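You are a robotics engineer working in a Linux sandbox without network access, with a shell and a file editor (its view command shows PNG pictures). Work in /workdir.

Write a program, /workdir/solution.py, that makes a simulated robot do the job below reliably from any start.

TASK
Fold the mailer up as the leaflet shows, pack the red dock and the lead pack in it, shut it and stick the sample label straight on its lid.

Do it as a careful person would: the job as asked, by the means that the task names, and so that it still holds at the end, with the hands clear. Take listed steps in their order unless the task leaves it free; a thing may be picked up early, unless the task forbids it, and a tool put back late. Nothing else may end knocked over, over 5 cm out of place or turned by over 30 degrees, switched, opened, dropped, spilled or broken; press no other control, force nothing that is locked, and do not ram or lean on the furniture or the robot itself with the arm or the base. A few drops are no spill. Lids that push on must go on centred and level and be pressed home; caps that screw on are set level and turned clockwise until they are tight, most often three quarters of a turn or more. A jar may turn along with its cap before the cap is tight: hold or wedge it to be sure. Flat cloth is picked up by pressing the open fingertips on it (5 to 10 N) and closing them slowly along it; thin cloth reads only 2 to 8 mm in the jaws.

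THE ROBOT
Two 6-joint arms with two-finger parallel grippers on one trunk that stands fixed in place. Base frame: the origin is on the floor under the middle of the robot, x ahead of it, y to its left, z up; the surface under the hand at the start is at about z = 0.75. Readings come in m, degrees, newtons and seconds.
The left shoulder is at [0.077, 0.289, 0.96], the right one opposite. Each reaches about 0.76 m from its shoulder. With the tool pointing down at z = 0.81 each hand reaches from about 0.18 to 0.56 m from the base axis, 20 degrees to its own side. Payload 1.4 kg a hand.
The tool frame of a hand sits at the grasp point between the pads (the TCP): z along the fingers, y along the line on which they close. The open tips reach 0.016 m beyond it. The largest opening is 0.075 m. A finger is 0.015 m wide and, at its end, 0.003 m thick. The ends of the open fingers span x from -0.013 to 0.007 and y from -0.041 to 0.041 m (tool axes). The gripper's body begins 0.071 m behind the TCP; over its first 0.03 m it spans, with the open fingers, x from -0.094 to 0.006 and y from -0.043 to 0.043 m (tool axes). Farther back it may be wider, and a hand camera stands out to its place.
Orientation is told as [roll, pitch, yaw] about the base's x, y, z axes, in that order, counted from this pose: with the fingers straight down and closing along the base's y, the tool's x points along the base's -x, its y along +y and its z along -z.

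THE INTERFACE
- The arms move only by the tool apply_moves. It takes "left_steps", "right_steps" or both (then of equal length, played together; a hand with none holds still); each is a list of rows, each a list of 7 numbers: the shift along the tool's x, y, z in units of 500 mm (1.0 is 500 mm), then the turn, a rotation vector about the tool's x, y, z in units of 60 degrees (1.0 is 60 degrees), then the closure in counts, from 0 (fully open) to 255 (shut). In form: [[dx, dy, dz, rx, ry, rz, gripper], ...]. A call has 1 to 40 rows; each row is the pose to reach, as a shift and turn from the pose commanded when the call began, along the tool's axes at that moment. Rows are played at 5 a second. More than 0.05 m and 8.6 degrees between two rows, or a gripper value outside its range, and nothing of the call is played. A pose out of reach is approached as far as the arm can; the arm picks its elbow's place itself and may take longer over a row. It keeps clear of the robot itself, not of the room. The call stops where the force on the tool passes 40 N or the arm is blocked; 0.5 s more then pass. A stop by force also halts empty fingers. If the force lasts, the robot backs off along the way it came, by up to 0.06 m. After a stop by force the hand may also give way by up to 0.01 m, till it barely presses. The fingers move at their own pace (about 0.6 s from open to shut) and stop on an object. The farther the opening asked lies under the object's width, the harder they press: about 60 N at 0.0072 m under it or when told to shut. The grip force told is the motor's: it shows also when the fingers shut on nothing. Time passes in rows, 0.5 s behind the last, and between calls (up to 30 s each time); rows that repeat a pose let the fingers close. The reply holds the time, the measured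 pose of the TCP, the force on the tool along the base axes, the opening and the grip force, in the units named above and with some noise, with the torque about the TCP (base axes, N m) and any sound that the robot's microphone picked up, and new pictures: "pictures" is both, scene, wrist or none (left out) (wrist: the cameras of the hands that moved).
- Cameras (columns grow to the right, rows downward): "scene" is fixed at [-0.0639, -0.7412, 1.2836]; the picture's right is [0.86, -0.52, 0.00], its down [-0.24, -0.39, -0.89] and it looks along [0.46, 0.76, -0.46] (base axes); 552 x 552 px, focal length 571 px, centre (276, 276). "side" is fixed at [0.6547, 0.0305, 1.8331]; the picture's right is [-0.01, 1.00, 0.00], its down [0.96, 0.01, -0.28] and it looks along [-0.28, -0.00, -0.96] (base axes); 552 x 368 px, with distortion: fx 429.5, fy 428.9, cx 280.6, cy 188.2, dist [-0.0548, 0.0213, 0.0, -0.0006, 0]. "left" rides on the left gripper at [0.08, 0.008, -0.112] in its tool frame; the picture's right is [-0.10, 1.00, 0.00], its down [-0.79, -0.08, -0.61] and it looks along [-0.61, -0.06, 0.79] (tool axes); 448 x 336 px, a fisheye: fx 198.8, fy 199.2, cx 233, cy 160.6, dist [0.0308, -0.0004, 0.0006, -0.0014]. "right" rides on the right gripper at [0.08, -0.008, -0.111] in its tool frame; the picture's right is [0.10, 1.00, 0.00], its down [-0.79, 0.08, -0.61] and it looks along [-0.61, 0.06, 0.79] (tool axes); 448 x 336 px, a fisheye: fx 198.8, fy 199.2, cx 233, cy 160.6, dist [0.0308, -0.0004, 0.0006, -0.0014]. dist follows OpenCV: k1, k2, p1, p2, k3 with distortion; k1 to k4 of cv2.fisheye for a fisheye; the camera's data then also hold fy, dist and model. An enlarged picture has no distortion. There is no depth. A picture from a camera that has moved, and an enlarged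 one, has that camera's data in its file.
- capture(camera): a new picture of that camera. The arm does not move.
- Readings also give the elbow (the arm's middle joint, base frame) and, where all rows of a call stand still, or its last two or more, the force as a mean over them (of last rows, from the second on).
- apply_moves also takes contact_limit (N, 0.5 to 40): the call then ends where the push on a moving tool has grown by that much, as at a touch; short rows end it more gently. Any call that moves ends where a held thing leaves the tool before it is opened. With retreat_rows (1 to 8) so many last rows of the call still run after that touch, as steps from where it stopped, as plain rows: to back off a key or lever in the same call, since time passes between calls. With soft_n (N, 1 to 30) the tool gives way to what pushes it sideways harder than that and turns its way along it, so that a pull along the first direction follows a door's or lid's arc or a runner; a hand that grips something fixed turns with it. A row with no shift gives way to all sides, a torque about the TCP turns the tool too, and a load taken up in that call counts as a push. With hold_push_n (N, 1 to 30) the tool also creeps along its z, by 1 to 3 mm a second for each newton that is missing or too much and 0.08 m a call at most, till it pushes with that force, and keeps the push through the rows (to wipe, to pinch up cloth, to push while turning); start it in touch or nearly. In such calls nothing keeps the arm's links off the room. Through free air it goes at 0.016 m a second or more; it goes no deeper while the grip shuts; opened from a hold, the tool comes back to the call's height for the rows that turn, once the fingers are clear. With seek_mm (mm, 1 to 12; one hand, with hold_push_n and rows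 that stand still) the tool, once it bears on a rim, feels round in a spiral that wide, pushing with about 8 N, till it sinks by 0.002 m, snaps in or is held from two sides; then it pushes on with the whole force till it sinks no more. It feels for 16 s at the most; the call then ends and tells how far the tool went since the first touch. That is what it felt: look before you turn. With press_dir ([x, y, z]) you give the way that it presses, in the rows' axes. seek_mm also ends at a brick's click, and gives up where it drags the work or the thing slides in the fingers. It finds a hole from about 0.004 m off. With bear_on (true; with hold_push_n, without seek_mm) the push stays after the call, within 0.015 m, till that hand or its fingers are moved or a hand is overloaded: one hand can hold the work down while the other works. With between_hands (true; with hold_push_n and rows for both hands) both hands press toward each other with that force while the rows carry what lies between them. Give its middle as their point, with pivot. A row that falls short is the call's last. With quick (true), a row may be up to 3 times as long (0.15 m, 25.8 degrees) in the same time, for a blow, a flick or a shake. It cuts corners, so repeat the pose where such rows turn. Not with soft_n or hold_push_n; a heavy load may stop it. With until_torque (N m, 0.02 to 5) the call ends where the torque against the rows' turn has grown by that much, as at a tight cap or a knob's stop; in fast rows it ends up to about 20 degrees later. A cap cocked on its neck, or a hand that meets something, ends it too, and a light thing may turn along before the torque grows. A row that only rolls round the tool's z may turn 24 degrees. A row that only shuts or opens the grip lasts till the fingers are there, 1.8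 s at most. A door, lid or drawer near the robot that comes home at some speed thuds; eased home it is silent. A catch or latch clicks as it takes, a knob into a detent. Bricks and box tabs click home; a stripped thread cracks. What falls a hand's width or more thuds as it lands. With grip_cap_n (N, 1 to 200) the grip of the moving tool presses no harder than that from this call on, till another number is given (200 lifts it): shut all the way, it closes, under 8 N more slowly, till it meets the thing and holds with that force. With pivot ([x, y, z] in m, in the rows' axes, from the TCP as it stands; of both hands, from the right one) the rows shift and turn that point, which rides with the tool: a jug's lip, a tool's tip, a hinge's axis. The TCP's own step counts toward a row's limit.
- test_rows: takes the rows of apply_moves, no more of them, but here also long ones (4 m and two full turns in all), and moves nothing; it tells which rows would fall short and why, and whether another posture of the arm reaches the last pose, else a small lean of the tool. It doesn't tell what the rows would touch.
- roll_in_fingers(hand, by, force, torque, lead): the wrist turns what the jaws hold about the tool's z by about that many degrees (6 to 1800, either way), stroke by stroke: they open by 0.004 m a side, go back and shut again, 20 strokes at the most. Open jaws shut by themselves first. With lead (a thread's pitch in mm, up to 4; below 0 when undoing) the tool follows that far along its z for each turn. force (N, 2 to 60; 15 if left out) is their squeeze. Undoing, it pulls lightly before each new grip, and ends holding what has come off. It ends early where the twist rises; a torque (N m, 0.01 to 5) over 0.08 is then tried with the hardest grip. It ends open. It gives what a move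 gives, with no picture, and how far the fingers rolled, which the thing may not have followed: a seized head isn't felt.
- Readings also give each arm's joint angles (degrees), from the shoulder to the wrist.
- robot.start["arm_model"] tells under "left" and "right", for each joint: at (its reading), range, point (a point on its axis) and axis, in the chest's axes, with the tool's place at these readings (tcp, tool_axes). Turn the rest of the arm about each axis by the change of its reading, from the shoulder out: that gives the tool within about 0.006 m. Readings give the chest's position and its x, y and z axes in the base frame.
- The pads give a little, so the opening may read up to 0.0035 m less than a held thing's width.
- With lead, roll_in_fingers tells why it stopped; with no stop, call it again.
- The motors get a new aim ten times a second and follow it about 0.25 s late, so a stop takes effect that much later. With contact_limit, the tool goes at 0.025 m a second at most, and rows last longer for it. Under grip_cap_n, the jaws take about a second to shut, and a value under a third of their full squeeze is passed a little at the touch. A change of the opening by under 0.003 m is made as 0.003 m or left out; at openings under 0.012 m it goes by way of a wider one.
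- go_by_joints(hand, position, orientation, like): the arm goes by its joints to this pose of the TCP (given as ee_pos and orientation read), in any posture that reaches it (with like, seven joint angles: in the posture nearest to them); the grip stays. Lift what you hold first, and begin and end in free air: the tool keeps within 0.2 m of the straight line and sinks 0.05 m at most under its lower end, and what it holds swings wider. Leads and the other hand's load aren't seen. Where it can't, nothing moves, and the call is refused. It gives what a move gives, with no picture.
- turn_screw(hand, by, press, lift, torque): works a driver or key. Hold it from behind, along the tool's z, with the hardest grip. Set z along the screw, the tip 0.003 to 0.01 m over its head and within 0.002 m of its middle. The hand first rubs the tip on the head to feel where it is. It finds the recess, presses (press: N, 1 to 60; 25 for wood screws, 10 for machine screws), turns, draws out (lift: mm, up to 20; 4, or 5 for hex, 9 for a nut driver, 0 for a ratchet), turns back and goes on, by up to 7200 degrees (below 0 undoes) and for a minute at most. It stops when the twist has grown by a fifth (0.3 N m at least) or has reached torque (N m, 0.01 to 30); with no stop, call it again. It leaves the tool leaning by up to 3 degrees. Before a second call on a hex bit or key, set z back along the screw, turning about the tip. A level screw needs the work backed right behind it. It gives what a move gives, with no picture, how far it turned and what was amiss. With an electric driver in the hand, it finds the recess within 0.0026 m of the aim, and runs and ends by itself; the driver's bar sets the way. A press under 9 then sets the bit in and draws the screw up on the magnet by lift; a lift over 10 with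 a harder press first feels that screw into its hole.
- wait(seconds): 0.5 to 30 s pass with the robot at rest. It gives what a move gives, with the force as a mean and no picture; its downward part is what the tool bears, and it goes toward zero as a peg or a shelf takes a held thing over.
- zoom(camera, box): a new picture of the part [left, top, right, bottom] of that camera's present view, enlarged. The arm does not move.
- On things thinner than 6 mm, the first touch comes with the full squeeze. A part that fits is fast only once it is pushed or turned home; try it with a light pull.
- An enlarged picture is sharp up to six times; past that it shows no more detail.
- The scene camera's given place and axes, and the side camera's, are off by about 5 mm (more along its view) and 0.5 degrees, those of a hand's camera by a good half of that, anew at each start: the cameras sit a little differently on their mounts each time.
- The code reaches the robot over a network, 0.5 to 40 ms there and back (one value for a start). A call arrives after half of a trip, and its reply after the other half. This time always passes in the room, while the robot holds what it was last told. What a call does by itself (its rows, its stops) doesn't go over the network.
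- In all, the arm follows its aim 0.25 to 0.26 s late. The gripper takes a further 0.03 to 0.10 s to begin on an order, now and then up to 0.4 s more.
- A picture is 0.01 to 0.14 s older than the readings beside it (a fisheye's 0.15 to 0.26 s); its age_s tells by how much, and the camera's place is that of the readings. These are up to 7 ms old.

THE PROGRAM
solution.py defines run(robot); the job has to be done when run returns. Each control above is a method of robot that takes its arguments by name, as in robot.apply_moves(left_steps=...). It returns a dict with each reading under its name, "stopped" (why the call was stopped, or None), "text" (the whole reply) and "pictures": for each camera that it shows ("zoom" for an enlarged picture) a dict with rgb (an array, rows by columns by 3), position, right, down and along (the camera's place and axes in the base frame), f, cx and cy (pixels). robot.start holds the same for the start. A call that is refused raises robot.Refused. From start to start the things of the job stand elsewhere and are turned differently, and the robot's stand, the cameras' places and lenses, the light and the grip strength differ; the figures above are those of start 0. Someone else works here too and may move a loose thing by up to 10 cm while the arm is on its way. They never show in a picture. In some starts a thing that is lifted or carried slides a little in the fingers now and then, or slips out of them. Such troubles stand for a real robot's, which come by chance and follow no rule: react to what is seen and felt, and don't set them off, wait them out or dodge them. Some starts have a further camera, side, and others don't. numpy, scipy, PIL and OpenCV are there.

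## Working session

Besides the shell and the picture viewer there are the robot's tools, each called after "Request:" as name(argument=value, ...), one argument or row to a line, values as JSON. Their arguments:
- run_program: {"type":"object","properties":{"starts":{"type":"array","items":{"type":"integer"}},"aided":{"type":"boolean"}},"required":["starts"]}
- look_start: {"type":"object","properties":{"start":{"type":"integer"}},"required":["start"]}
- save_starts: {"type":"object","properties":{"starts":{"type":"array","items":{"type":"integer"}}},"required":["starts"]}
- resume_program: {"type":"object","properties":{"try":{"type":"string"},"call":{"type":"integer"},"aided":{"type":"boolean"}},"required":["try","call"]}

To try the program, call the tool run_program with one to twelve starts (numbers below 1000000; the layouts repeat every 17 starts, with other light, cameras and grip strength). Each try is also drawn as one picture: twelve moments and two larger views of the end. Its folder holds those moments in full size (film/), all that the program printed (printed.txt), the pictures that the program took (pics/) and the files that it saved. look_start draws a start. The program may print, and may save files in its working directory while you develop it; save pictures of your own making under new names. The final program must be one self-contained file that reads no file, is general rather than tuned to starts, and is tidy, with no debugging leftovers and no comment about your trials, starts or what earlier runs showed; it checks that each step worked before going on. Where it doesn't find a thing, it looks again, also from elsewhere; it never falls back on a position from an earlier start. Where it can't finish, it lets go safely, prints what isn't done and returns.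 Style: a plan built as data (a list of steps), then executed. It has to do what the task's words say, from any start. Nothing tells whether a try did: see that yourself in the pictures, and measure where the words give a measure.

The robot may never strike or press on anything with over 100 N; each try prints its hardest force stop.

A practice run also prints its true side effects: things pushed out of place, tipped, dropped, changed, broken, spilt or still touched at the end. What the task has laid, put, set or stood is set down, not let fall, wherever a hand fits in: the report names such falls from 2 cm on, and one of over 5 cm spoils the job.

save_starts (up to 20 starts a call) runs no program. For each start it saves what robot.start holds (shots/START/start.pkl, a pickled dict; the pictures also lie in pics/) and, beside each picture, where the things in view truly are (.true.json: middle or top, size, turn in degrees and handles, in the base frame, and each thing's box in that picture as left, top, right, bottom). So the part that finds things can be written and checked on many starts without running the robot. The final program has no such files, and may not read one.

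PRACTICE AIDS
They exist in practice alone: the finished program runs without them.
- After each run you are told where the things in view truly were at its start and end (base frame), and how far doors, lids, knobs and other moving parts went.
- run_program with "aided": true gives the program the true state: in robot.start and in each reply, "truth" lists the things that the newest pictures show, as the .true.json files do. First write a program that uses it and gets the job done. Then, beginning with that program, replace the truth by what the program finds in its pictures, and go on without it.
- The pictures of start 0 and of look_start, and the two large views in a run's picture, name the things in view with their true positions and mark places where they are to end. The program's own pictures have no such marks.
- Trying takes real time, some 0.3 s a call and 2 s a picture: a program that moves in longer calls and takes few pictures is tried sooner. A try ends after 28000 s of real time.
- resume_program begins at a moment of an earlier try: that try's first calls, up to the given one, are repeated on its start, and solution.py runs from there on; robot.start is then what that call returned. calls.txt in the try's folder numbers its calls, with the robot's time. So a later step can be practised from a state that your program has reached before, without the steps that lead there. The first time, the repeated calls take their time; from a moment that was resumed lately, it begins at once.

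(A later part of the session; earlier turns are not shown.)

Request:
run_program(
  starts=[118,135,163,164,167,159,153,155,156,157,162,165],
  aided=true,
)

```text
start 118: the program ran to its end; ended at 1409 s after 862 calls; force stops 0; side effects: none; picture: runs/114_start118/film.png
truly, at the start (base frame, m): mailer middle [0.261, 0.347, 0.751], turned -59.0 degrees; red dock middle [0.66, 0.186, 0.778], turned 50.0 degrees; mailer inside top [0.264, 0.349, 0.752], turned -59.0 degrees; lead pack middle [0.591, 0.249, 0.764], turned 44.0 degrees; sample label middle [0.047, 0.607, 0.825], turned -32.0 degrees; mailer front wall middle [0.19, 0.304, 0.751], turned to 0.0 degrees (shut 90.0, open 0.0); mailer right front ear middle [0.243, 0.218, 0.751], turned to -0.0 degrees (shut 90.0, open 0.0); mailer right outer wall middle [0.319, 0.25, 0.751], turned to -0.0 degrees (shut 90.0, open 0.0); mailer right wall top middle [0.337, 0.22, 0.751], turned to -0.0 degrees (shut 90.0, open 0.0); mailer back wall middle [0.332, 0.389, 0.751], turned to -0.0 degrees (shut 90.0, open 0.0); mailer right back ear middle [0.383, 0.302, 0.751], turned to 0.0 degrees (shut 90.0, open 0.0); mailer left front ear middle [0.14, 0.391, 0.751], turned to -0.0 degrees (shut 90.0, open 0.0); mailer left outer wall middle [0.203, 0.444, 0.751], turned to -0.0 degrees (shut 90.0, open 0.0); mailer right inner wall middle [0.354, 0.191, 0.751], turned to -0.0 degrees (shut 90.0, open 0.0); mailer left back ear middle [0.279, 0.475, 0.751], turned to 0.0 degrees (shut 90.0, open 0.0); mailer left wall top middle [0.186, 0.473, 0.751], turned to -0.0 degrees (shut 90.0, open 0.0)
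truly, at the end (base frame, m): mailer middle [0.41, 0.198, 0.751], turned -116.0 degrees; red dock middle [0.676, 0.185, 0.778], turned 40.0 degrees; mailer inside top [0.414, 0.196, 0.752], turned -116.0 degrees; lead pack middle [0.411, 0.17, 0.762], turned 64.0 degrees; sample label middle [0.047, 0.607, 0.825], turned -32.0 degrees; mailer front wall middle [0.365, 0.22, 0.783], turned to 90.4 degrees (shut 90.0, open 0.0); mailer left wall top middle [0.445, 0.269, 0.815], turned to 90.6 degrees (shut 90.0, open 0.0); mailer left front ear middle [0.419, 0.281, 0.781], turned to 89.5 degrees (shut 90.0, open 0.0); mailer right wall top middle [0.376, 0.127, 0.815], turned to 90.2 degrees (shut 90.0, open 0.0); mailer left inner wall middle [0.444, 0.266, 0.784], turned to 88.8 degrees (shut 90.0, open 0.0); mailer right front ear middle [0.35, 0.14, 0.781], turned to 89.5 degrees (shut 90.0, open 0.0); mailer left outer wall middle [0.446, 0.271, 0.783], turned to 89.6 degrees (shut 90.0, open 0.0); mailer left lid wing middle [0.516, 0.225, 0.861], turned to 94.6 degrees (shut 90.0, open 0.0); mailer right inner wall middle [0.377, 0.13, 0.784], turned to 89.2 degrees (shut 90.0, open 0.0); mailer right outer wall middle [0.375, 0.125, 0.783], turned to 89.6 degrees (shut 90.0, open 0.0); mailer left back ear middle [0.471, 0.256, 0.781], turned to 89.5 degrees (shut 90.0, open 0.0)
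truly, parts that move: mailer front wall turns from 90 (shut) to 0 (open) degrees: 0 at the start, 0 to 144.4 on the way, 90.4 at the end; mailer right front ear turns from 90 (shut) to 0 (open) degrees: -0 at the start, -12.8 to 150 on the way, 89.5 at the end; mailer right outer wall turns from 90 (shut) to 0 (open) degrees: -0 at the start, -0.6 to 90.8 on the way, 89.6 at the end; mailer right wall top turns from 90 (shut) to 0 (open) degrees: -0 at the start, -1.6 to 90.7 on the way, 90.2 at the end; mailer back wall turns from 90 (shut) to 0 (open) degrees: -0 at the start, -0.3 to 149.1 on the way, 89.5 at the end; mailer right back ear turns from 90 (shut) to 0 (open) degrees: 0 at the start, -27.4 to 144 on the way, 89.5 at the end; mailer left front ear turns from 90 (shut) to 0 (open) degrees: -0 at the start, -12.8 to 151.8 on the way, 89.5 at the end; mailer left outer wall turns from 90 (shut) to 0 (open) degrees: -0 at the start, -0.1 to 90.4 on the way, 89.6 at the end
While trying to raise the front wall: a move fell short: stopped in row 8 (right hand): the arm was blocked; the commanded pose is now the measured one.
While trying to raise the front wall: a move fell short: stopped in row 38 (right hand): the arm was blocked; the commanded pose is now the measured one.
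While trying to raise the front wall: the right hand lost its way.
While trying to pack the dock: no hand gets at the dock.
While trying to pack the dock: no hand gets at the dock.
While trying to pack the dock: no hand gets at the dock.
While trying to pack the dock: no hand gets at the dock.
While trying to pack the dock: no hand gets at the dock.
While trying to pack the dock: no hand gets at the dock.
Stopped: no try to pack the dock worked. Not done: pack the dock, crease the left wing anew, crease the right wing anew, place the mailer for the label, stand the lid up, shut the lid, stick the label on, press the label down.

start 135: the program ran to its end; ended at 1460 s after 882 calls; force stops 0; side effects: none; picture: runs/114_start135/film.png
truly, at the start (base frame, m): mailer middle [0.261, 0.347, 0.751], turned -59.0 degrees; red dock middle [0.66, 0.186, 0.778], turned 50.0 degrees; mailer inside top [0.264, 0.349, 0.752], turned -59.0 degrees; lead pack middle [0.591, 0.249, 0.764], turned 44.0 degrees; sample label middle [0.047, 0.607, 0.825], turned -32.0 degrees; mailer front wall middle [0.19, 0.304, 0.751], turned to 0.0 degrees (shut 90.0, open 0.0); mailer right outer wall middle [0.319, 0.25, 0.751], turned to -0.0 degrees (shut 90.0, open 0.0); mailer right front ear middle [0.243, 0.218, 0.751], turned to -0.0 degrees (shut 90.0, open 0.0); mailer right wall top middle [0.337, 0.22, 0.751], turned to -0.0 degrees (shut 90.0, open 0.0); mailer back wall middle [0.332, 0.389, 0.751], turned to -0.0 degrees (shut 90.0, open 0.0); mailer right back ear middle [0.383, 0.302, 0.751], turned to 0.0 degrees (shut 90.0, open 0.0); mailer right inner wall middle [0.354, 0.191, 0.751], turned to -0.0 degrees (shut 90.0, open 0.0);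 mailer left front ear middle [0.14, 0.391, 0.751], turned to -0.0 degrees (shut 90.0, open 0.0); mailer left outer wall middle [0.203, 0.444, 0.751], turned to -0.0 degrees (shut 90.0, open 0.0); mailer left back ear middle [0.279, 0.475, 0.751], turned to 0.0 degrees (shut 90.0, open 0.0); mailer left wall top middle [0.186, 0.473, 0.751], turned to -0.0 degrees (shut 90.0, open 0.0)
truly, at the end (base frame, m): mailer middle [0.365, 0.232, 0.751], turned -128.0 degrees; red dock middle [0.385, 0.246, 0.776], turned 50.0 degrees; mailer inside top [0.368, 0.23, 0.752], turned -128.0 degrees; lead pack middle [0.355, 0.207, 0.762], turned 51.0 degrees; sample label middle [0.047, 0.607, 0.825], turned -32.0 degrees; mailer right wall top middle [0.317, 0.17, 0.815], turned to 90.4 degrees (shut 90.0, open 0.0); mailer front wall middle [0.325, 0.264, 0.783], turned to 90.3 degrees (shut 90.0, open 0.0); mailer left wall top middle [0.414, 0.294, 0.815], turned to 91.0 degrees (shut 90.0, open 0.0); mailer right lid wing middle [0.387, 0.126, 0.861], turned to 94.8 degrees (shut 90.0, open 0.0); mailer left lid wing middle [0.474, 0.237, 0.861], turned to 95.5 degrees (shut 90.0, open 0.0); mailer right inner wall middle [0.318, 0.173, 0.784], turned to 88.9 degrees (shut 90.0, open 0.0); mailer right outer wall middle [0.315, 0.169, 0.783], turned to 89.6 degrees (shut 90.0, open 0.0); mailer lid middle [0.439, 0.174, 0.84], turned to -60.0 degrees (shut 90.0, open 0.0); mailer left inner wall middle [0.412, 0.292, 0.784], turned to 88.3 degrees (shut 90.0, open 0.0); mailer left outer wall middle [0.415, 0.296, 0.783], turned to 89.6 degrees (shut 90.0, open 0.0); mailer tuck flap middle [0.472, 0.149, 0.894], turned to 64.1 degrees (shut 90.0, open 0.0)
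truly, parts that move: mailer front wall turns from 90 (shut) to 0 (open) degrees: 0 at the start, 0 to 145.9 on the way, 90.3 at the end; mailer right outer wall turns from 90 (shut) to 0 (open) degrees: -0 at the start, -0 to 90.6 on the way, 89.6 at the end; mailer right front ear turns from 90 (shut) to 0 (open) degrees: -0 at the start, -18.1 to 155.8 on the way, 89.5 at the end; mailer right wall top turns from 90 (shut) to 0 (open) degrees: -0 at the start, -0.4 to 91 on the way, 90.4 at the end; mailer back wall turns from 90 (shut) to 0 (open) degrees: -0 at the start, -0 to 149.8 on the way, 90 at the end; mailer right back ear turns from 90 (shut) to 0 (open) degrees: 0 at the start, -27.7 to 148.3 on the way, 89.5 at the end; mailer right inner wall turns from 90 (shut) to 0 (open) degrees: -0 at the start, -0.3 to 130.5 on the way, 88.9 at the end; mailer left front ear turns from 90 (shut) to 0 (open) degrees: -0 at the start, -18.1 to 146.9 on the way, 89.5 at the end
While trying to raise the front wall: a move fell short: stopped in row 8 (right hand): the arm was blocked; the commanded pose is now the measured one.
While trying to lift a wing: a move fell short: stopped in row 8 (right hand): the arm was blocked; the commanded pose is now the measured one.
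While trying to lift a wing: a move fell short: stopped in row 8 (right hand): the arm was blocked; the commanded pose is now the measured one.
While trying to place the mailer for the label: the label is not to be seen.
While trying to place the mailer for the label: the label is not to be seen.
While trying to place the mailer for the label: the label is not to be seen.
Stopped: no try to place the mailer for the label worked. Not done: place the mailer for the label, stand the lid up, shut the lid, stick the label on, press the label down.

start 163: the program ran to its end; ended at 1276 s after 708 calls; force stops 0; side effects: none; picture: runs/114_start163/film.png
truly, at the start (base frame, m): mailer middle [0.288, 0.114, 0.751], turned -62.0 degrees; red dock middle [0.484, -0.221, 0.778], turned 28.0 degrees; mailer inside top [0.291, 0.116, 0.752], turned -62.0 degrees; lead pack middle [0.445, -0.137, 0.764], turned 22.0 degrees; sample label middle [0.218, 0.475, 0.825], turned -91.0 degrees; mailer left back ear middle [0.312, 0.241, 0.751], turned to 0.0 degrees (shut 90.0, open 0.0); mailer left outer wall middle [0.235, 0.214, 0.751], turned to -0.0 degrees (shut 90.0, open 0.0); mailer left lid wing middle [0.389, 0.277, 0.751], turned to 0.0 degrees (shut 90.0, open 0.0); mailer left wall top middle [0.219, 0.244, 0.751], turned to -0.0 degrees (shut 90.0, open 0.0); mailer back wall middle [0.361, 0.153, 0.751], turned to -0.0 degrees (shut 90.0, open 0.0); mailer left inner wall middle [0.203, 0.273, 0.751], turned to -0.0 degrees (shut 90.0, open 0.0); mailer lid middle [0.434, 0.191, 0.751], turned to -0.0 degrees (shut 90.0, open 0.0); mailer left front ear middle [0.169, 0.165, 0.751], turned to -0.0 degrees (shut 90.0, open 0.0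); mailer tuck flap middle [0.503, 0.228, 0.751], turned to -0.0 degrees (shut 90.0, open 0.0); mailer front wall middle [0.215, 0.075, 0.751], turned to 0.0 degrees (shut 90.0, open 0.0); label feeder middle [0.261, 0.474, 0.787], turned -91.0 degrees
truly, at the end (base frame, m): mailer middle [0.382, 0.015, 0.751], turned -110.0 degrees; red dock middle [0.399, 0.038, 0.776], turned 71.0 degrees; mailer inside top [0.386, 0.014, 0.752], turned -110.0 degrees; lead pack middle [0.382, -0.01, 0.762], turned -110.0 degrees; sample label middle [0.37, 0.007, 0.814], turned -110.0 degrees; label feeder middle [0.261, 0.474, 0.787], turned -91.0 degrees; mailer left wall top middle [0.409, 0.089, 0.815], turned to 95.0 degrees (shut 90.0, open 0.0); mailer right wall top middle [0.355, -0.059, 0.815], turned to 91.7 degrees (shut 90.0, open 0.0); mailer left front ear middle [0.382, 0.099, 0.782], turned to 89.5 degrees (shut 90.0, open 0.0); sample tray middle [0.465, -0.18, 0.756], turned 25.0 degrees; mailer left outer wall middle [0.41, 0.091, 0.783], turned to 89.6 degrees (shut 90.0, open 0.0); mailer right outer wall middle [0.354, -0.061, 0.783], turned to 89.6 degrees (shut 90.0, open 0.0); mailer left lid wing middle [0.407, 0.081, 0.789], turned to 96.4 degrees (shut 90.0, open 0.0); mailer left inner wall middle [0.408, 0.087, 0.783], turned to 84.3 degrees (shut 90.0, open 0.0); mailer right inner wall middle [0.356, -0.056, 0.784], turned to 87.6 degrees (shut 90.0, open 0.0); mailer right lid wing middle [0.359, -0.051, 0.789], turned to 95.8 degrees (shut 90.0, open 0.0)
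truly, parts that move: mailer left back ear turns from 90 (shut) to 0 (open) degrees: 0 at the start, -27.7 to 141.3 on the way, 89.5 at the end; mailer left outer wall turns from 90 (shut) to 0 (open) degrees: -0 at the start, -0 to 90.4 on the way, 89.6 at the end; mailer left lid wing turns from 90 (shut) to 0 (open) degrees: 0 at the start, 0 to 166.2 on the way, 96.4 at the end; mailer left wall top turns from 90 (shut) to 0 (open) degrees: -0 at the start, -0.3 to 96.3 on the way, 95 at the end; mailer back wall turns from 90 (shut) to 0 (open) degrees: -0 at the start, -0 to 150.4 on the way, 90.9 at the end; mailer left inner wall turns from 90 (shut) to 0 (open) degrees: -0 at the start, -0 to 138 on the way, 84.3 at the end; mailer lid turns from 90 (shut) to 0 (open) degrees: -0 at the start, -95.5 to 91.5 on the way, 91.5 at the end; mailer left front ear turns from 90 (shut) to 0 (open) degrees: -0 at the start, -39.1 to 145.7 on the way, 89.5 at the end
While trying to kink the right flap: the right hand lost its way.

start 164: the program ran to its end; ended at 1358 s after 759 calls; force stops 0; side effects: none; picture: runs/114_start164/film.png
truly, at the start (base frame, m): mailer middle [0.299, -0.054, 0.751], turned -118.0 degrees; red dock middle [0.29, -0.374, 0.778], turned -72.0 degrees; mailer inside top [0.303, -0.056, 0.752], turned -118.0 degrees; lead pack middle [0.38, -0.35, 0.764], turned -78.0 degrees; sample label middle [0.424, 0.238, 0.825], turned -80.0 degrees; mailer front wall middle [0.227, -0.015, 0.751], turned to 0.0 degrees (shut 90.0, open 0.0); mailer left front ear middle [0.276, 0.073, 0.751], turned to -0.0 degrees (shut 90.0, open 0.0); mailer left outer wall middle [0.353, 0.045, 0.751], turned to -0.0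 degrees (shut 90.0, open 0.0); mailer left wall top middle [0.369, 0.075, 0.751], turned to -0.0 degrees (shut 90.0, open 0.0); mailer right front ear middle [0.18, -0.105, 0.751], turned to -0.0 degrees (shut 90.0, open 0.0); mailer back wall middle [0.373, -0.094, 0.751], turned to -0.0 degrees (shut 90.0, open 0.0); mailer right inner wall middle [0.214, -0.214, 0.751], turned to -0.0 degrees (shut 90.0, open 0.0); sample tray middle [0.334, -0.362, 0.756], turned -75.0 degrees; mailer left back ear middle [0.419, -0.004, 0.751], turned to 0.0 degrees (shut 90.0, open 0.0); mailer left inner wall middle [0.385, 0.105, 0.751], turned to -0.0 degrees (shut 90.0, open 0.0); mailer right wall top middle [0.23, -0.184, 0.751], turned to -0.0 degrees (shut 90.0, open 0.0)
truly, at the end (base frame, m): mailer middle [0.372, 0.016, 0.751], turned -85.0 degrees; red dock middle [0.375, 0.039, 0.776], turned -84.0 degrees; mailer inside top [0.376, 0.016, 0.752], turned -85.0 degrees; lead pack middle [0.376, -0.008, 0.762], turned -84.0 degrees; sample label middle [0.372, -0.004, 0.814], turned -84.0 degrees; sample tray middle [0.334, -0.362, 0.756], turned -75.0 degrees; mailer left wall top middle [0.364, 0.094, 0.815], turned to 94.8 degrees (shut 90.0, open 0.0); label feeder middle [0.466, 0.246, 0.787], turned -80.0 degrees; mailer left front ear middle [0.335, 0.091, 0.782], turned to 89.5 degrees (shut 90.0, open 0.0); mailer left outer wall middle [0.364, 0.096, 0.783], turned to 89.6 degrees (shut 90.0, open 0.0); mailer right wall top middle [0.379, -0.063, 0.815], turned to 91.8 degrees (shut 90.0, open 0.0); mailer left inner wall middle [0.364, 0.091, 0.783], turned to 84.5 degrees (shut 90.0, open 0.0); mailer left lid wing middle [0.366, 0.084, 0.789],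 turned to 98.8 degrees (shut 90.0, open 0.0); mailer left back ear middle [0.392, 0.097, 0.781], turned to 89.5 degrees (shut 90.0, open 0.0); mailer right front ear middle [0.35, -0.065, 0.782], turned to 89.5 degrees (shut 90.0, open 0.0); mailer right outer wall middle [0.379, -0.065, 0.783], turned to 89.6 degrees (shut 90.0, open 0.0)
truly, parts that move: mailer front wall turns from 90 (shut) to 0 (open) degrees: 0 at the start, 0 to 142.2 on the way, 89.4 at the end; mailer left front ear turns from 90 (shut) to 0 (open) degrees: -0 at the start, -8.5 to 151.6 on the way, 89.5 at the end; mailer left outer wall turns from 90 (shut) to 0 (open) degrees: -0 at the start, -0 to 90.4 on the way, 89.6 at the end; mailer left wall top turns from 90 (shut) to 0 (open) degrees: -0 at the start, -0.9 to 96.2 on the way, 94.8 at the end; mailer right front ear turns from 90 (shut) to 0 (open) degrees: -0 at the start, -8.5 to 153.7 on the way, 89.5 at the end; mailer back wall turns from 90 (shut) to 0 (open) degrees: -0 at the start, -0 to 154.9 on the way, 90.9 at the end; mailer right inner wall turns from 90 (shut) to 0 (open) degrees: -0 at the start, -0 to 132.6 on the way, 87.6 at the end; mailer left back ear turns from 90 (shut) to 0 (open) degrees: 0 at the start, -45.6 to 147 on the way, 89.5 at the end
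While trying to raise the front wall: the left hand lost its way.
While trying to lift a wing: the right hand lost its way.
While trying to pack the dock: a move fell short: out of reach.

start 167: the program ran to its end; ended at 1294 s after 724 calls; force stops 0; side effects: none; picture: runs/114_start167/film.png
truly, at the start (base frame, m): mailer middle [0.462, 0.048, 0.751], turned -126.0 degrees; red dock middle [0.529, -0.246, 0.778], turned 157.0 degrees; mailer inside top [0.465, 0.046, 0.752], turned -126.0 degrees; lead pack middle [0.488, -0.33, 0.764], turned 151.0 degrees; sample label middle [0.478, 0.387, 0.825], turned -117.0 degrees; mailer right inner wall middle [0.355, -0.097, 0.751], turned to -0.0 degrees (shut 90.0, open 0.0); mailer right wall top middle [0.375, -0.07, 0.751], turned to -0.0 degrees (shut 90.0, open 0.0); mailer right outer wall middle [0.395, -0.043, 0.751], turned to -0.0 degrees (shut 90.0, open 0.0); mailer right front ear middle [0.336, 0.015, 0.751], turned to -0.0 degrees (shut 90.0, open 0.0); mailer right back ear middle [0.468, -0.081, 0.751], turned to 0.0 degrees (shut 90.0, open 0.0); mailer front wall middle [0.395, 0.097, 0.751], turned to 0.0 degrees (shut 90.0, open 0.0); mailer right lid wing middle [0.538, -0.127, 0.751], turned to 0.0 degrees (shut 90.0, open 0.0); sample tray middle [0.509, -0.287, 0.756], turned 154.0 degrees; mailer left front ear middle [0.456, 0.178, 0.751], turned to -0.0 degrees (shut 90.0, open 0.0); mailer back wall middle [0.529, -0.001, 0.751], turned to -0.0 degrees (shut 90.0, open 0.0); mailer left outer wall middle [0.529, 0.14, 0.751], turned to -0.0 degrees (shut 90.0, open 0.0)
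truly, at the end (base frame, m): mailer middle [0.434, -0.014, 0.751], turned -114.0 degrees; red dock middle [0.449, 0.008, 0.776], turned 68.0 degrees; mailer inside top [0.438, -0.015, 0.752], turned -114.0 degrees; lead pack middle [0.428, -0.038, 0.762], turned 65.0 degrees; sample label middle [0.421, -0.022, 0.814], turned -114.0 degrees; mailer right wall top middle [0.402, -0.086, 0.815], turned to 90.6 degrees (shut 90.0, open 0.0); mailer right outer wall middle [0.401, -0.088, 0.783], turned to 89.6 degrees (shut 90.0, open 0.0); mailer right front ear middle [0.376, -0.074, 0.782], turned to 89.5 degrees (shut 90.0, open 0.0); mailer right inner wall middle [0.403, -0.083, 0.784], turned to 88.7 degrees (shut 90.0, open 0.0); mailer right lid wing middle [0.406, -0.078, 0.789], turned to 96.1 degrees (shut 90.0, open 0.0); mailer right back ear middle [0.428, -0.097, 0.781], turned to 89.5 degrees (shut 90.0, open 0.0); label feeder middle [0.516, 0.367, 0.787], turned -118.0 degrees; sample tray middle [0.509, -0.287, 0.756], turned 154.0 degrees; mailer left front ear middle [0.439, 0.07, 0.782], turned to 89.5 degrees (shut 90.0, open 0.0); mailer left wall top middle [0.466, 0.058, 0.815], turned to 94.9 degrees (shut 90.0, open 0.0); mailer left outer wall middle [0.467, 0.06, 0.783], turned to 89.6 degrees (shut 90.0, open 0.0)
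truly, parts that move: mailer right inner wall turns from 90 (shut) to 0 (open) degrees: -0 at the start, -0 to 130.3 on the way, 88.7 at the end; mailer right wall top turns from 90 (shut) to 0 (open) degrees: -0 at the start, -0 to 90.9 on the way, 90.6 at the end; mailer right outer wall turns from 90 (shut) to 0 (open) degrees: -0 at the start, -0 to 91 on the way, 89.6 at the end; mailer right front ear turns from 90 (shut) to 0 (open) degrees: -0 at the start, -11 to 148.3 on the way, 89.5 at the end; mailer right back ear turns from 90 (shut) to 0 (open) degrees: 0 at the start, -25.6 to 150.7 on the way, 89.5 at the end; mailer front wall turns from 90 (shut) to 0 (open) degrees: 0 at the start, 0 to 143.5 on the way, 89.4 at the end; mailer right lid wing turns from 90 (shut) to 0 (open) degrees: 0 at the start, 0 to 165.6 on the way, 96.1 at the end; mailer left front ear turns from 90 (shut) to 0 (open) degrees: -0 at the start, -11 to 152.9 on the way, 89.5 at the end
While trying to raise the front wall: the left hand lost its way.

start 159: the program ran to its end; ended at 1334 s after 757 calls; force stops 0; side effects: none; picture: runs/114_start159/film.png
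truly, at the start (base frame, m): mailer middle [0.362, 0.04, 0.751], turned -59.0 degrees; red dock middle [0.366, -0.193, 0.778], turned -153.0 degrees; mailer inside top [0.366, 0.042, 0.752], turned -59.0 degrees; lead pack middle [0.404, -0.278, 0.764], turned -159.0 degrees; sample label middle [0.334, 0.44, 0.825], turned -112.0 degrees; mailer right front ear middle [0.345, -0.089, 0.751], turned to -0.0 degrees (shut 90.0, open 0.0); mailer front wall middle [0.292, -0.003, 0.751], turned to 0.0 degrees (shut 90.0, open 0.0); mailer right outer wall middle [0.421, -0.057, 0.751], turned to -0.0 degrees (shut 90.0, open 0.0); mailer left wall top middle [0.287, 0.166, 0.751], turned to -0.0 degrees (shut 90.0, open 0.0); mailer left inner wall middle [0.269, 0.195, 0.751], turned to -0.0 degrees (shut 90.0, open 0.0); mailer right wall top middle [0.438, -0.087, 0.751], turned to -0.0 degrees (shut 90.0, open 0.0); mailer left outer wall middle [0.304, 0.136, 0.751], turned to -0.0 degrees (shut 90.0, open 0.0); mailer right inner wall middle [0.455, -0.116, 0.751], turned to -0.0 degrees (shut 90.0, open 0.0); mailer left back ear middle [0.38, 0.168, 0.751], turned to 0.0 degrees (shut 90.0, open 0.0); sample tray middle [0.384, -0.234, 0.756], turned -156.0 degrees; mailer left front ear middle [0.241, 0.084, 0.751], turned to -0.0 degrees (shut 90.0, open 0.0)
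truly, at the end (base frame, m): mailer middle [0.392, 0.026, 0.751], turned -115.0 degrees; red dock middle [0.408, 0.048, 0.776], turned -117.0 degrees; lead pack middle [0.382, 0.004, 0.762], turned -115.0 degrees; sample label middle [0.38, 0.012, 0.814], turned -115.0 degrees; sample tray middle [0.385, -0.234, 0.756], turned -156.0 degrees; label feeder middle [0.374, 0.424, 0.787], turned -112.0 degrees; mailer left wall top middle [0.425, 0.097, 0.815], turned to 94.9 degrees (shut 90.0, open 0.0); mailer left front ear middle [0.398, 0.109, 0.782], turned to 89.5 degrees (shut 90.0, open 0.0); mailer left outer wall middle [0.426, 0.099, 0.783], turned to 89.6 degrees (shut 90.0, open 0.0); mailer left lid wing middle [0.422, 0.089, 0.789], turned to 95.9 degrees (shut 90.0, open 0.0); mailer left inner wall middle [0.423, 0.095, 0.783], turned to 84.4 degrees (shut 90.0, open 0.0); mailer front wall middle [0.345, 0.047, 0.783], turned to 89.4 degrees (shut 90.0, open 0.0); mailer right wall top middle [0.359, -0.046, 0.815], turned to 90.6 degrees (shut 90.0, open 0.0); mailer tuck flap middle [0.347, 0.046, 0.782], turned to 88.1 degrees (shut 90.0, open 0.0); mailer lid middle [0.392, 0.026, 0.813], turned to 91.5 degrees (shut 90.0, open 0.0); mailer right outer wall middle [0.358, -0.048, 0.783], turned to 89.6 degrees (shut 90.0, open 0.0)
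truly, parts that move: mailer right front ear turns from 90 (shut) to 0 (open) degrees: -0 at the start, -13.4 to 152 on the way, 89.5 at the end; mailer front wall turns from 90 (shut) to 0 (open) degrees: 0 at the start, 0 to 144.7 on the way, 89.4 at the end; mailer right outer wall turns from 90 (shut) to 0 (open) degrees: -0 at the start, -0 to 90.5 on the way, 89.6 at the end; mailer left wall top turns from 90 (shut) to 0 (open) degrees: -0 at the start, -1.5 to 96.1 on the way, 94.9 at the end; mailer left inner wall turns from 90 (shut) to 0 (open) degrees: -0 at the start, -0 to 139.5 on the way, 84.4 at the end; mailer right wall top turns from 90 (shut) to 0 (open) degrees: -0 at the start, -1.5 to 91.4 on the way, 90.6 at the end; mailer left outer wall turns from 90 (shut) to 0 (open) degrees: -0 at the start, -0 to 90.4 on the way, 89.6 at the end; mailer right inner wall turns from 90 (shut) to 0 (open) degrees: -0 at the start, -0 to 132.6 on the way, 88.8 at the end
While trying to lift a wing: the left hand lost its way.
While trying to kink the right flap: the right hand lost its way.
While trying to kink the left flap: the left hand lost its way.
While trying to pack the dock: the dock is not in the hand.

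start 153: the program ran to its end; ended at 1198 s after 661 calls; force stops 0; side effects: none; picture: runs/114_start153/film.png
truly, at the start (base frame, m): mailer middle [0.377, 0.041, 0.751], turned -106.0 degrees; red dock middle [0.244, -0.265, 0.778], turned -106.0 degrees; mailer inside top [0.381, 0.04, 0.752], turned -106.0 degrees; lead pack middle [0.332, -0.296, 0.764], turned -112.0 degrees; sample label middle [0.466, 0.32, 0.825], turned -70.0 degrees; mailer right inner wall middle [0.327, -0.133, 0.751], turned to -0.0 degrees (shut 90.0, open 0.0); mailer right wall top middle [0.336, -0.1, 0.751], turned to -0.0 degrees (shut 90.0, open 0.0); mailer right outer wall middle [0.346, -0.067, 0.751], turned to -0.0 degrees (shut 90.0, open 0.0); mailer right front ear middle [0.271, -0.033, 0.751], turned to -0.0 degrees (shut 90.0, open 0.0); mailer left front ear middle [0.326, 0.161, 0.751], turned to -0.0 degrees (shut 90.0, open 0.0); mailer front wall middle [0.297, 0.064, 0.751], turned to 0.0 degrees (shut 90.0, open 0.0); sample tray middle [0.286, -0.28, 0.756], turned -109.0 degrees; mailer left outer wall middle [0.407, 0.15, 0.751], turned to -0.0 degrees (shut 90.0, open 0.0); mailer right back ear middle [0.427, -0.078, 0.751], turned to 0.0 degrees (shut 90.0, open 0.0); mailer left wall top middle [0.417, 0.183, 0.751], turned to -0.0 degrees (shut 90.0, open 0.0); mailer left inner wall middle [0.426, 0.215, 0.751], turned to -0.0 degrees (shut 90.0, open 0.0)
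truly, at the end (base frame, m): mailer middle [0.395, 0.007, 0.751], turned -91.0 degrees; red dock middle [0.405, 0.033, 0.776], turned -89.0 degrees; mailer inside top [0.399, 0.007, 0.752], turned -91.0 degrees; lead pack middle [0.4, -0.017, 0.762], turned -90.0 degrees; sample label middle [0.392, -0.011, 0.814], turned -91.0 degrees; sample tray middle [0.286, -0.279, 0.756], turned -109.0 degrees; mailer left wall top middle [0.396, 0.086, 0.815], turned to 94.7 degrees (shut 90.0, open 0.0); mailer left front ear middle [0.367, 0.087, 0.782], turned to 89.5 degrees (shut 90.0, open 0.0); mailer left outer wall middle [0.396, 0.088, 0.783], turned to 89.6 degrees (shut 90.0, open 0.0); mailer left lid wing middle [0.397, 0.08, 0.789], turned to 89.1 degrees (shut 90.0, open 0.0); mailer left inner wall middle [0.396, 0.083, 0.783], turned to 84.6 degrees (shut 90.0, open 0.0); label feeder middle [0.506, 0.335, 0.787], turned -70.0 degrees; mailer left back ear middle [0.424, 0.085, 0.781], turned to 89.5 degrees (shut 90.0, open 0.0); mailer right wall top middle [0.393, -0.071, 0.815], turned to 90.2 degrees (shut 90.0, open 0.0); mailer right front ear middle [0.364, -0.071, 0.782], turned to 89.5 degrees (shut 90.0, open 0.0); mailer right outer wall middle [0.393, -0.074, 0.783], turned to 89.6 degrees (shut 90.0, open 0.0)
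truly, parts that move: mailer right inner wall turns from 90 (shut) to 0 (open) degrees: -0 at the start, -0 to 130.3 on the way, 89.2 at the end; mailer right wall top turns from 90 (shut) to 0 (open) degrees: -0 at the start, -0 to 90.7 on the way, 90.2 at the end; mailer right outer wall turns from 90 (shut) to 0 (open) degrees: -0 at the start, -0 to 90.5 on the way, 89.6 at the end; mailer right front ear turns from 90 (shut) to 0 (open) degrees: -0 at the start, -27.7 to 156.1 on the way, 89.5 at the end; mailer left front ear turns from 90 (shut) to 0 (open) degrees: -0 at the start, -27.7 to 151.5 on the way, 89.5 at the end; mailer front wall turns from 90 (shut) to 0 (open) degrees: 0 at the start, 0 to 150 on the way, 89.4 at the end; mailer left outer wall turns from 90 (shut) to 0 (open) degrees: -0 at the start, -0 to 90.4 on the way, 89.6 at the end; mailer right back ear turns from 90 (shut) to 0 (open) degrees: 0 at the start, -25 to 154.6 on the way, 89.5 at the end

start 155: the program ran to its end; ended at 1279 s after 706 calls; force stops 0; side effects: none; picture: runs/114_start155/film.png
truly, at the start (base frame, m): mailer middle [0.443, -0.196, 0.751], turned -73.0 degrees; red dock middle [0.367, -0.479, 0.778], turned 34.0 degrees; mailer inside top [0.447, -0.195, 0.752], turned -73.0 degrees; lead pack middle [0.319, -0.399, 0.764], turned 28.0 degrees; sample label middle [0.545, 0.19, 0.825], turned -109.0 degrees; mailer left inner wall middle [0.391, -0.023, 0.751], turned to -0.0 degrees (shut 90.0, open 0.0); mailer left front ear middle [0.336, -0.124, 0.751], turned to -0.0 degrees (shut 90.0, open 0.0); sample tray middle [0.344, -0.44, 0.756], turned 31.0 degrees; mailer right front ear middle [0.395, -0.316,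 0.751], turned to -0.0 degrees (shut 90.0, open 0.0); mailer left wall top middle [0.401, -0.055, 0.751], turned to -0.0 degrees (shut 90.0, open 0.0); mailer front wall middle [0.364, -0.22, 0.751], turned to 0.0 degrees (shut 90.0, open 0.0); mailer left outer wall middle [0.411, -0.088, 0.751], turned to -0.0 degrees (shut 90.0, open 0.0); mailer right outer wall middle [0.476, -0.305, 0.751], turned to -0.0 degrees (shut 90.0, open 0.0); mailer right wall top middle [0.486, -0.337, 0.751], turned to -0.0 degrees (shut 90.0, open 0.0); mailer left back ear middle [0.492, -0.076, 0.751], turned to 0.0 degrees (shut 90.0, open 0.0); mailer right inner wall middle [0.496, -0.369, 0.751], turned to -0.0 degrees (shut 90.0, open 0.0)
truly, at the end (base frame, m): mailer middle [0.379, -0.045, 0.751], turned -93.0 degrees; red dock middle [0.388, -0.019, 0.776], turned 90.0 degrees; mailer inside top [0.383, -0.046, 0.752], turned -93.0 degrees; lead pack middle [0.381, -0.069, 0.762], turned 87.0 degrees; sample label middle [0.379, -0.066, 0.814], turned -92.0 degrees; mailer right wall top middle [0.375, -0.124, 0.815], turned to 91.3 degrees (shut 90.0, open 0.0); mailer right front ear middle [0.346, -0.122, 0.782], turned to 89.5 degrees (shut 90.0, open 0.0); mailer right outer wall middle [0.375, -0.126, 0.783], turned to 89.6 degrees (shut 90.0, open 0.0); mailer right lid wing middle [0.376, -0.116, 0.789], turned to 94.7 degrees (shut 90.0, open 0.0); mailer right inner wall middle [0.375, -0.121, 0.784], turned to 88.0 degrees (shut 90.0, open 0.0); mailer right back ear middle [0.403, -0.125, 0.781], turned to 89.5 degrees (shut 90.0, open 0.0); sample tray middle [0.344, -0.44, 0.756], turned 31.0 degrees; mailer lid middle [0.379, -0.045, 0.813], turned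 to 91.5 degrees (shut 90.0, open 0.0); mailer left wall top middle [0.383, 0.033, 0.815], turned to 95.0 degrees (shut 90.0, open 0.0); mailer front wall middle [0.328, -0.043, 0.783], turned to 89.4 degrees (shut 90.0, open 0.0); mailer tuck flap middle [0.33, -0.043, 0.782], turned to 88.1 degrees (shut 90.0, open 0.0)
truly, parts that move: mailer left inner wall turns from 90 (shut) to 0 (open) degrees: -0 at the start, -0 to 138.1 on the way, 84.3 at the end; mailer left front ear turns from 90 (shut) to 0 (open) degrees: -0 at the start, -13.2 to 152 on the way, 89.5 at the end; mailer right front ear turns from 90 (shut) to 0 (open) degrees: -0 at the start, -13.2 to 149.1 on the way, 89.5 at the end; mailer left wall top turns from 90 (shut) to 0 (open) degrees: -0 at the start, -1.4 to 96.3 on the way, 95 at the end; mailer front wall turns from 90 (shut) to 0 (open) degrees: 0 at the start, 0 to 144.6 on the way, 89.4 at the end; mailer left outer wall turns from 90 (shut) to 0 (open) degrees: -0 at the start, -0 to 90.4 on the way, 89.6 at the end; mailer right outer wall turns from 90 (shut) to 0 (open) degrees: -0 at the start, -0 to 90.9 on the way, 89.6 at the end; mailer right wall top turns from 90 (shut) to 0 (open) degrees: -0 at the start, -1.5 to 91.6 on the way, 91.3 at the end
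While trying to kink the right flap: the right hand lost its way.

start 156: the program ran to its end; ended at 1449 s after 819 calls; force stops 1, the hardest at 40 N; side effects: none; picture: runs/114_start156/film.png
truly, at the start (base frame, m): mailer middle [0.385, 0.051, 0.751], turned -93.0 degrees; red dock middle [0.487, -0.235, 0.778], turned 164.0 degrees; mailer inside top [0.389, 0.05, 0.752], turned -93.0 degrees; lead pack middle [0.457, -0.323, 0.764], turned 158.0 degrees; sample label middle [0.351, 0.412, 0.825], turned -112.0 degrees; mailer right inner wall middle [0.375, -0.13, 0.751], turned to -0.0 degrees (shut 90.0, open 0.0); mailer right wall top middle [0.377, -0.097, 0.751], turned to -0.0 degrees (shut 90.0, open 0.0); mailer right front ear middle [0.298, -0.046, 0.751], turned to -0.0 degrees (shut 90.0, open 0.0); mailer right outer wall middle [0.379, -0.062, 0.751], turned to -0.0 degrees (shut 90.0, open 0.0); label feeder middle [0.391, 0.396, 0.787], turned -112.0 degrees; mailer right back ear middle [0.461, -0.055, 0.751], turned to 0.0 degrees (shut 90.0, open 0.0); mailer front wall middle [0.303, 0.055, 0.751], turned to 0.0 degrees (shut 90.0, open 0.0); sample tray middle [0.473, -0.277, 0.756], turned 161.0 degrees; mailer back wall middle [0.468, 0.046, 0.751], turned to -0.0 degrees (shut 90.0, open 0.0); mailer right lid wing middle [0.545, -0.055, 0.751], turned to 0.0 degrees (shut 90.0, open 0.0); mailer left front ear middle [0.31, 0.156, 0.751], turned to -0.0 degrees (shut 90.0, open 0.0)
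truly, at the end (base frame, m): mailer middle [0.4, 0.019, 0.751], turned -108.0 degrees; sample label middle [0.397, 0.003, 0.814], turned -108.0 degrees; label feeder middle [0.391, 0.396, 0.787], turned -112.0 degrees; sample tray middle [0.473, -0.278, 0.756], turned 161.0 degrees; mailer right wall top middle [0.376, -0.056, 0.815], turned to 92.4 degrees (shut 90.0, open 0.0); mailer left wall top middle [0.424, 0.093, 0.815], turned to 95.0 degrees (shut 90.0, open 0.0); mailer left front ear middle [0.397, 0.102, 0.782], turned to 89.5 degrees (shut 90.0, open 0.0); mailer right outer wall middle [0.375, -0.059, 0.783], turned to 89.6 degrees (shut 90.0, open 0.0); mailer left outer wall middle [0.425, 0.096, 0.783], turned to 89.6 degrees (shut 90.0, open 0.0); mailer right front ear middle [0.348, -0.047, 0.782], turned to 89.5 degrees (shut 90.0, open 0.0); mailer right inner wall middle [0.376, -0.054, 0.784], turned to 87.0 degrees (shut 90.0, open 0.0); mailer left lid wing middle [0.422, 0.084, 0.789], turned to 97.6 degrees (shut 90.0, open 0.0); mailer left inner wall middle [0.423, 0.091, 0.783], turned to 84.4 degrees (shut 90.0, open 0.0); mailer right lid wing middle [0.379, -0.048, 0.789], turned to 95.8 degrees (shut 90.0, open 0.0); mailer front wall middle [0.351, 0.034, 0.783], turned to 89.4 degrees (shut 90.0, open 0.0); mailer tuck flap middle [0.353, 0.034, 0.782], turned to 88.1 degrees (shut 90.0, open 0.0)
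truly, parts that move: mailer right inner wall turns from 90 (shut) to 0 (open) degrees: -0 at the start, -0 to 131.7 on the way, 87 at the end; mailer right wall top turns from 90 (shut) to 0 (open) degrees: -0 at the start, -0 to 92.7 on the way, 92.4 at the end; mailer right front ear turns from 90 (shut) to 0 (open) degrees: -0 at the start, -22.5 to 153.1 on the way, 89.5 at the end; mailer right outer wall turns from 90 (shut) to 0 (open) degrees: -0 at the start, -0 to 90.4 on the way, 89.6 at the end; mailer right back ear turns from 90 (shut) to 0 (open) degrees: 0 at the start, -27.7 to 148.4 on the way, 89.5 at the end; mailer front wall turns from 90 (shut) to 0 (open) degrees: 0 at the start, 0 to 147.4 on the way, 89.4 at the end; mailer back wall turns from 90 (shut) to 0 (open) degrees: -0 at the start, -0 to 149.3 on the way, 90.9 at the end; mailer right lid wing turns from 90 (shut) to 0 (open) degrees: 0 at the start, 0 to 164.9 on the way, 95.8 at the end
While trying to roll in the left wall: a move fell short: stopped in row 9 (left hand): the force on the tool passed its limit at 40 N (the readings are from after the stop); the commanded pose is now the measured one.
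While trying to pack the dock: the dock is not in the hand.

start 157: the program ran to its end; ended at 1251 s after 694 calls; force stops 0; side effects: none; picture: runs/114_start157/film.png
truly, at the start (base frame, m): mailer middle [0.376, 0.038, 0.751], turned -108.0 degrees; red dock middle [0.389, -0.326, 0.778], turned 6.0 degrees; mailer inside top [0.38, 0.037, 0.752], turned -108.0 degrees; lead pack middle [0.385, -0.233, 0.764], turned 0.0 degrees; sample label middle [0.297, 0.415, 0.825], turned -99.0 degrees; mailer right inner wall middle [0.32, -0.134, 0.751], turned to -0.0 degrees (shut 90.0, open 0.0); mailer right wall top middle [0.33, -0.102, 0.751], turned to -0.0 degrees (shut 90.0, open 0.0); mailer left front ear middle [0.331, 0.159, 0.751], turned to -0.0 degrees (shut 90.0, open 0.0); mailer right outer wall middle [0.341, -0.069, 0.751], turned to -0.0 degrees (shut 90.0, open 0.0); mailer front wall middle [0.298, 0.064, 0.751], turned to 0.0 degrees (shut 90.0, open 0.0); mailer right front ear middle [0.268, -0.032, 0.751], turned to -0.0 degrees (shut 90.0, open 0.0); mailer left outer wall middle [0.412, 0.145, 0.751], turned to -0.0 degrees (shut 90.0, open 0.0); mailer left wall top middle [0.423, 0.178, 0.751], turned to -0.0 degrees (shut 90.0, open 0.0); mailer right back ear middle [0.422, -0.083, 0.751], turned to 0.0 degrees (shut 90.0, open 0.0); sample tray middle [0.387, -0.281, 0.756], turned 3.0 degrees; mailer left inner wall middle [0.433, 0.21, 0.751], turned to -0.0 degrees (shut 90.0, open 0.0)
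truly, at the end (base frame, m): mailer middle [0.377, 0.04, 0.751], turned -105.0 degrees; mailer inside top [0.381, 0.039, 0.752], turned -105.0 degrees; lead pack middle [0.374, 0.016, 0.762], turned -106.0 degrees; sample label middle [0.369, 0.027, 0.814], turned -105.0 degrees; label feeder middle [0.339, 0.408, 0.787], turned -99.0 degrees; sample tray middle [0.387, -0.281, 0.756], turned 3.0 degrees; mailer left wall top middle [0.398, 0.116, 0.815], turned to 95.1 degrees (shut 90.0, open 0.0); mailer left front ear middle [0.37, 0.123, 0.782], turned to 89.5 degrees (shut 90.0, open 0.0); mailer left outer wall middle [0.398, 0.118, 0.783], turned to 89.6 degrees (shut 90.0, open 0.0); mailer left lid wing middle [0.396, 0.107, 0.789], turned to 96.9 degrees (shut 90.0, open 0.0); mailer left inner wall middle [0.397, 0.113, 0.783], turned to 84.3 degrees (shut 90.0, open 0.0); mailer right wall top middle [0.356, -0.036, 0.815], turned to 91.3 degrees (shut 90.0, open 0.0); mailer left back ear middle [0.425, 0.108, 0.781], turned to 89.5 degrees (shut 90.0, open 0.0); mailer right outer wall middle [0.355, -0.038, 0.783], turned to 89.6 degrees (shut 90.0, open 0.0); mailer right inner wall middle [0.357, -0.033, 0.784], turned to 88.1 degrees (shut 90.0, open 0.0); mailer right front ear middle [0.328, -0.028, 0.782], turned to 89.5 degrees (shut 90.0, open 0.0)
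truly, parts that move: mailer right inner wall turns from 90 (shut) to 0 (open) degrees: -0 at the start, -0 to 132.1 on the way, 88.1 at the end; mailer right wall top turns from 90 (shut) to 0 (open) degrees: -0 at the start, -0 to 91.5 on the way, 91.3 at the end; mailer left front ear turns from 90 (shut) to 0 (open) degrees: -0 at the start, -27.1 to 149.9 on the way, 89.5 at the end; mailer right outer wall turns from 90 (shut) to 0 (open) degrees: -0 at the start, -0 to 90.4 on the way, 89.6 at the end; mailer front wall turns from 90 (shut) to 0 (open) degrees: 0 at the start, 0 to 149 on the way, 89.4 at the end; mailer right front ear turns from 90 (shut) to 0 (open) degrees: -0 at the start, -27.1 to 152.8 on the way, 89.5 at the end; mailer left outer wall turns from 90 (shut) to 0 (open) degrees: -0 at the start, -0 to 90.4 on the way, 89.6 at the end; mailer left wall top turns from 90 (shut) to 0 (open) degrees: -0 at the start, -0.1 to 96.3 on the way, 95.1 at the end

start 162: the program ran to its end; ended at 1204 s after 669 calls; force stops 0; side effects: none; picture: runs/114_start162/film.png
truly, at the start (base frame, m): mailer middle [0.413, 0.03, 0.751], turned -87.0 degrees; red dock middle [0.404, -0.253, 0.779], turned 143.0 degrees; mailer inside top [0.417, 0.03, 0.752], turned -87.0 degrees; lead pack middle [0.344, -0.325, 0.765], turned 137.0 degrees; sample label middle [0.396, 0.39, 0.825], turned -60.0 degrees; mailer right inner wall middle [0.423, -0.15, 0.751], turned to -0.1 degrees (shut 90.0, open 0.0); sample tray middle [0.375, -0.288, 0.757], turned 140.0 degrees; mailer right wall top middle [0.421, -0.117, 0.751], turned to -0.1 degrees (shut 90.0, open 0.0); mailer right front ear middle [0.337, -0.075, 0.751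], turned to 0.0 degrees (shut 90.0, open 0.0); mailer right outer wall middle [0.419, -0.083, 0.751], turned to 0.1 degrees (shut 90.0, open 0.0); mailer left front ear middle [0.327, 0.127, 0.751], turned to 0.0 degrees (shut 90.0, open 0.0); mailer right back ear middle [0.5, -0.066, 0.751], turned to -0.0 degrees (shut 90.0, open 0.0); mailer front wall middle [0.331, 0.026, 0.751], turned to 0.0 degrees (shut 90.0, open 0.0); mailer left outer wall middle [0.407, 0.143, 0.751], turned to 0.0 degrees (shut 90.0, open 0.0); mailer left wall top middle [0.406, 0.177, 0.751], turned to -0.0 degrees (shut 90.0, open 0.0); mailer left inner wall middle [0.404, 0.211, 0.751], turned to -0.0 degrees (shut 90.0, open 0.0)
truly, at the end (base frame, m): mailer middle [0.367, 0.023, 0.751], turned -82.0 degrees; red dock middle [0.369, 0.049, 0.776], turned 100.0 degrees; mailer inside top [0.371, 0.023, 0.752], turned -82.0 degrees; lead pack middle [0.375, -0.002, 0.762], turned 96.0 degrees; sample label middle [0.368, 0.003, 0.814], turned -82.0 degrees; sample tray middle [0.374, -0.288, 0.756], turned 140.0 degrees; mailer left wall top middle [0.356, 0.101, 0.815], turned to 90.6 degrees (shut 90.0, open 0.0); mailer left front ear middle [0.327, 0.096, 0.782], turned to 89.5 degrees (shut 90.0, open 0.0); mailer left outer wall middle [0.356, 0.103, 0.783], turned to 89.6 degrees (shut 90.0, open 0.0); mailer left inner wall middle [0.356, 0.098, 0.784], turned to 88.8 degrees (shut 90.0, open 0.0); mailer left lid wing middle [0.358, 0.091, 0.789], turned to 97.4 degrees (shut 90.0, open 0.0); label feeder middle [0.434, 0.411, 0.787], turned -60.0 degrees; mailer left back ear middle [0.384, 0.104, 0.781], turned to 89.5 degrees (shut 90.0, open 0.0); mailer right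 wall top middle [0.378, -0.055, 0.815], turned to 95.0 degrees (shut 90.0, open 0.0); mailer right front ear middle [0.349, -0.059, 0.782], turned to 89.5 degrees (shut 90.0, open 0.0); mailer right outer wall middle [0.378, -0.058, 0.783], turned to 89.6 degrees (shut 90.0, open 0.0)
truly, parts that move: mailer right inner wall turns from 90 (shut) to 0 (open) degrees: -0.1 at the start, -0.1 to 133.5 on the way, 84.4 at the end; mailer right wall top turns from 90 (shut) to 0 (open) degrees: -0.1 at the start, -0.1 to 96.2 on the way, 95 at the end; mailer right front ear turns from 90 (shut) to 0 (open) degrees: 0 at the start, -8.8 to 151.4 on the way, 89.5 at the end; mailer right outer wall turns from 90 (shut) to 0 (open) degrees: 0.1 at the start, -1.6 to 90.9 on the way, 89.6 at the end; mailer left front ear turns from 90 (shut) to 0 (open) degrees: 0 at the start, -8.8 to 147.8 on the way, 89.5 at the end; mailer right back ear turns from 90 (shut) to 0 (open) degrees: -0 at the start, -28.7 to 150 on the way, 90 at the end; mailer front wall turns from 90 (shut) to 0 (open) degrees: 0 at the start, 0 to 142.4 on the way, 89.4 at the end; mailer left outer wall turns from 90 (shut) to 0 (open) degrees: 0 at the start, 0 to 90.4 on the way, 89.6 at the end
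While trying to raise the front wall: the right hand lost its way.

start 165: the program ran to its end; ended at 1258 s after 691 calls; force stops 0; side effects: none; picture: runs/114_start165/film.png
truly, at the start (base frame, m): mailer middle [0.405, 0.094, 0.751], turned -108.0 degrees; red dock middle [0.565, -0.183, 0.778], turned 82.0 degrees; mailer inside top [0.409, 0.093, 0.752], turned -108.0 degrees; lead pack middle [0.474, -0.165, 0.764], turned 76.0 degrees; sample label middle [0.412, 0.49, 0.825], turned -84.0 degrees; mailer left front ear middle [0.36, 0.215, 0.751], turned to -0.0 degrees (shut 90.0, open 0.0); mailer front wall middle [0.327, 0.12, 0.751], turned to 0.0 degrees (shut 90.0, open 0.0); mailer left outer wall middle [0.441, 0.201, 0.751], turned to -0.0 degrees (shut 90.0, open 0.0); mailer left wall top middle [0.451, 0.234, 0.751], turned to -0.0 degrees (shut 90.0, open 0.0); mailer left inner wall middle [0.462, 0.266, 0.751], turned to -0.0 degrees (shut 90.0, open 0.0); mailer left back ear middle [0.514, 0.164, 0.751], turned to 0.0 degrees (shut 90.0, open 0.0); mailer right front ear middle [0.297, 0.024, 0.751], turned to -0.0 degrees (shut 90.0, open 0.0); mailer back wall middle [0.484, 0.068, 0.751], turned to -0.0 degrees (shut 90.0, open 0.0); mailer right outer wall middle [0.37, -0.013, 0.751], turned to -0.0 degrees (shut 90.0, open 0.0); mailer right wall top middle [0.359, -0.046, 0.751], turned to -0.0 degrees (shut 90.0, open 0.0); mailer right back ear middle [0.451, -0.027, 0.751], turned to 0.0 degrees (shut 90.0, open 0.0)
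truly, at the end (base frame, m): mailer middle [0.376, -0.001, 0.751], turned -95.0 degrees; red dock middle [0.385, 0.022, 0.776], turned 87.0 degrees; mailer inside top [0.38, -0.002, 0.752], turned -95.0 degrees; lead pack middle [0.375, -0.026, 0.762], turned 84.0 degrees; sample label middle [0.374, -0.02, 0.814], turned -95.0 degrees; mailer right wall top middle [0.368, -0.08, 0.815], turned to 95.0 degrees (shut 90.0, open 0.0); mailer right front ear middle [0.339, -0.077, 0.782], turned to 89.5 degrees (shut 90.0, open 0.0); mailer right outer wall middle [0.368, -0.082, 0.783], turned to 89.6 degrees (shut 90.0, open 0.0); mailer right inner wall middle [0.368, -0.077, 0.783], turned to 84.3 degrees (shut 90.0, open 0.0); mailer right lid wing middle [0.369, -0.071, 0.789], turned to 96.1 degrees (shut 90.0, open 0.0); mailer left wall top middle [0.383, 0.077, 0.815], turned to 90.1 degrees (shut 90.0, open 0.0); mailer right back ear middle [0.396, -0.082, 0.781], turned to 89.5 degrees (shut 90.0, open 0.0); mailer left front ear middle [0.354, 0.08, 0.782], turned to 89.4 degrees (shut 90.0, open 0.0); mailer left outer wall middle [0.383, 0.079, 0.783], turned to 89.6 degrees (shut 90.0, open 0.0); mailer left inner wall middle [0.383, 0.074, 0.784], turned to 89.2 degrees (shut 90.0, open 0.0); mailer left lid wing middle [0.383, 0.067, 0.789], turned to 99.4 degrees (shut 90.0, open 0.0)
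truly, parts that move: mailer left front ear turns from 90 (shut) to 0 (open) degrees: -0 at the start, -9.6 to 143.8 on the way, 89.4 at the end; mailer front wall turns from 90 (shut) to 0 (open) degrees: 0 at the start, 0 to 142.8 on the way, 89.4 at the end; mailer left outer wall turns from 90 (shut) to 0 (open) degrees: -0 at the start, -0 to 90.4 on the way, 89.6 at the end; mailer left wall top turns from 90 (shut) to 0 (open) degrees: -0 at the start, -2.6 to 90.6 on the way, 90.1 at the end; mailer left inner wall turns from 90 (shut) to 0 (open) degrees: -0 at the start, -0 to 139.3 on the way, 89.2 at the end; mailer left back ear turns from 90 (shut) to 0 (open) degrees: 0 at the start, -39.4 to 142.8 on the way, 89.5 at the end; mailer right front ear turns from 90 (shut) to 0 (open) degrees: -0 at the start, -9.6 to 153 on the way, 89.5 at the end; mailer back wall turns from 90 (shut) to 0 (open) degrees: -0 at the start, -0 to 152.9 on the way, 90.9 at the end
While trying to kink the left flap: the left hand lost its way.
```

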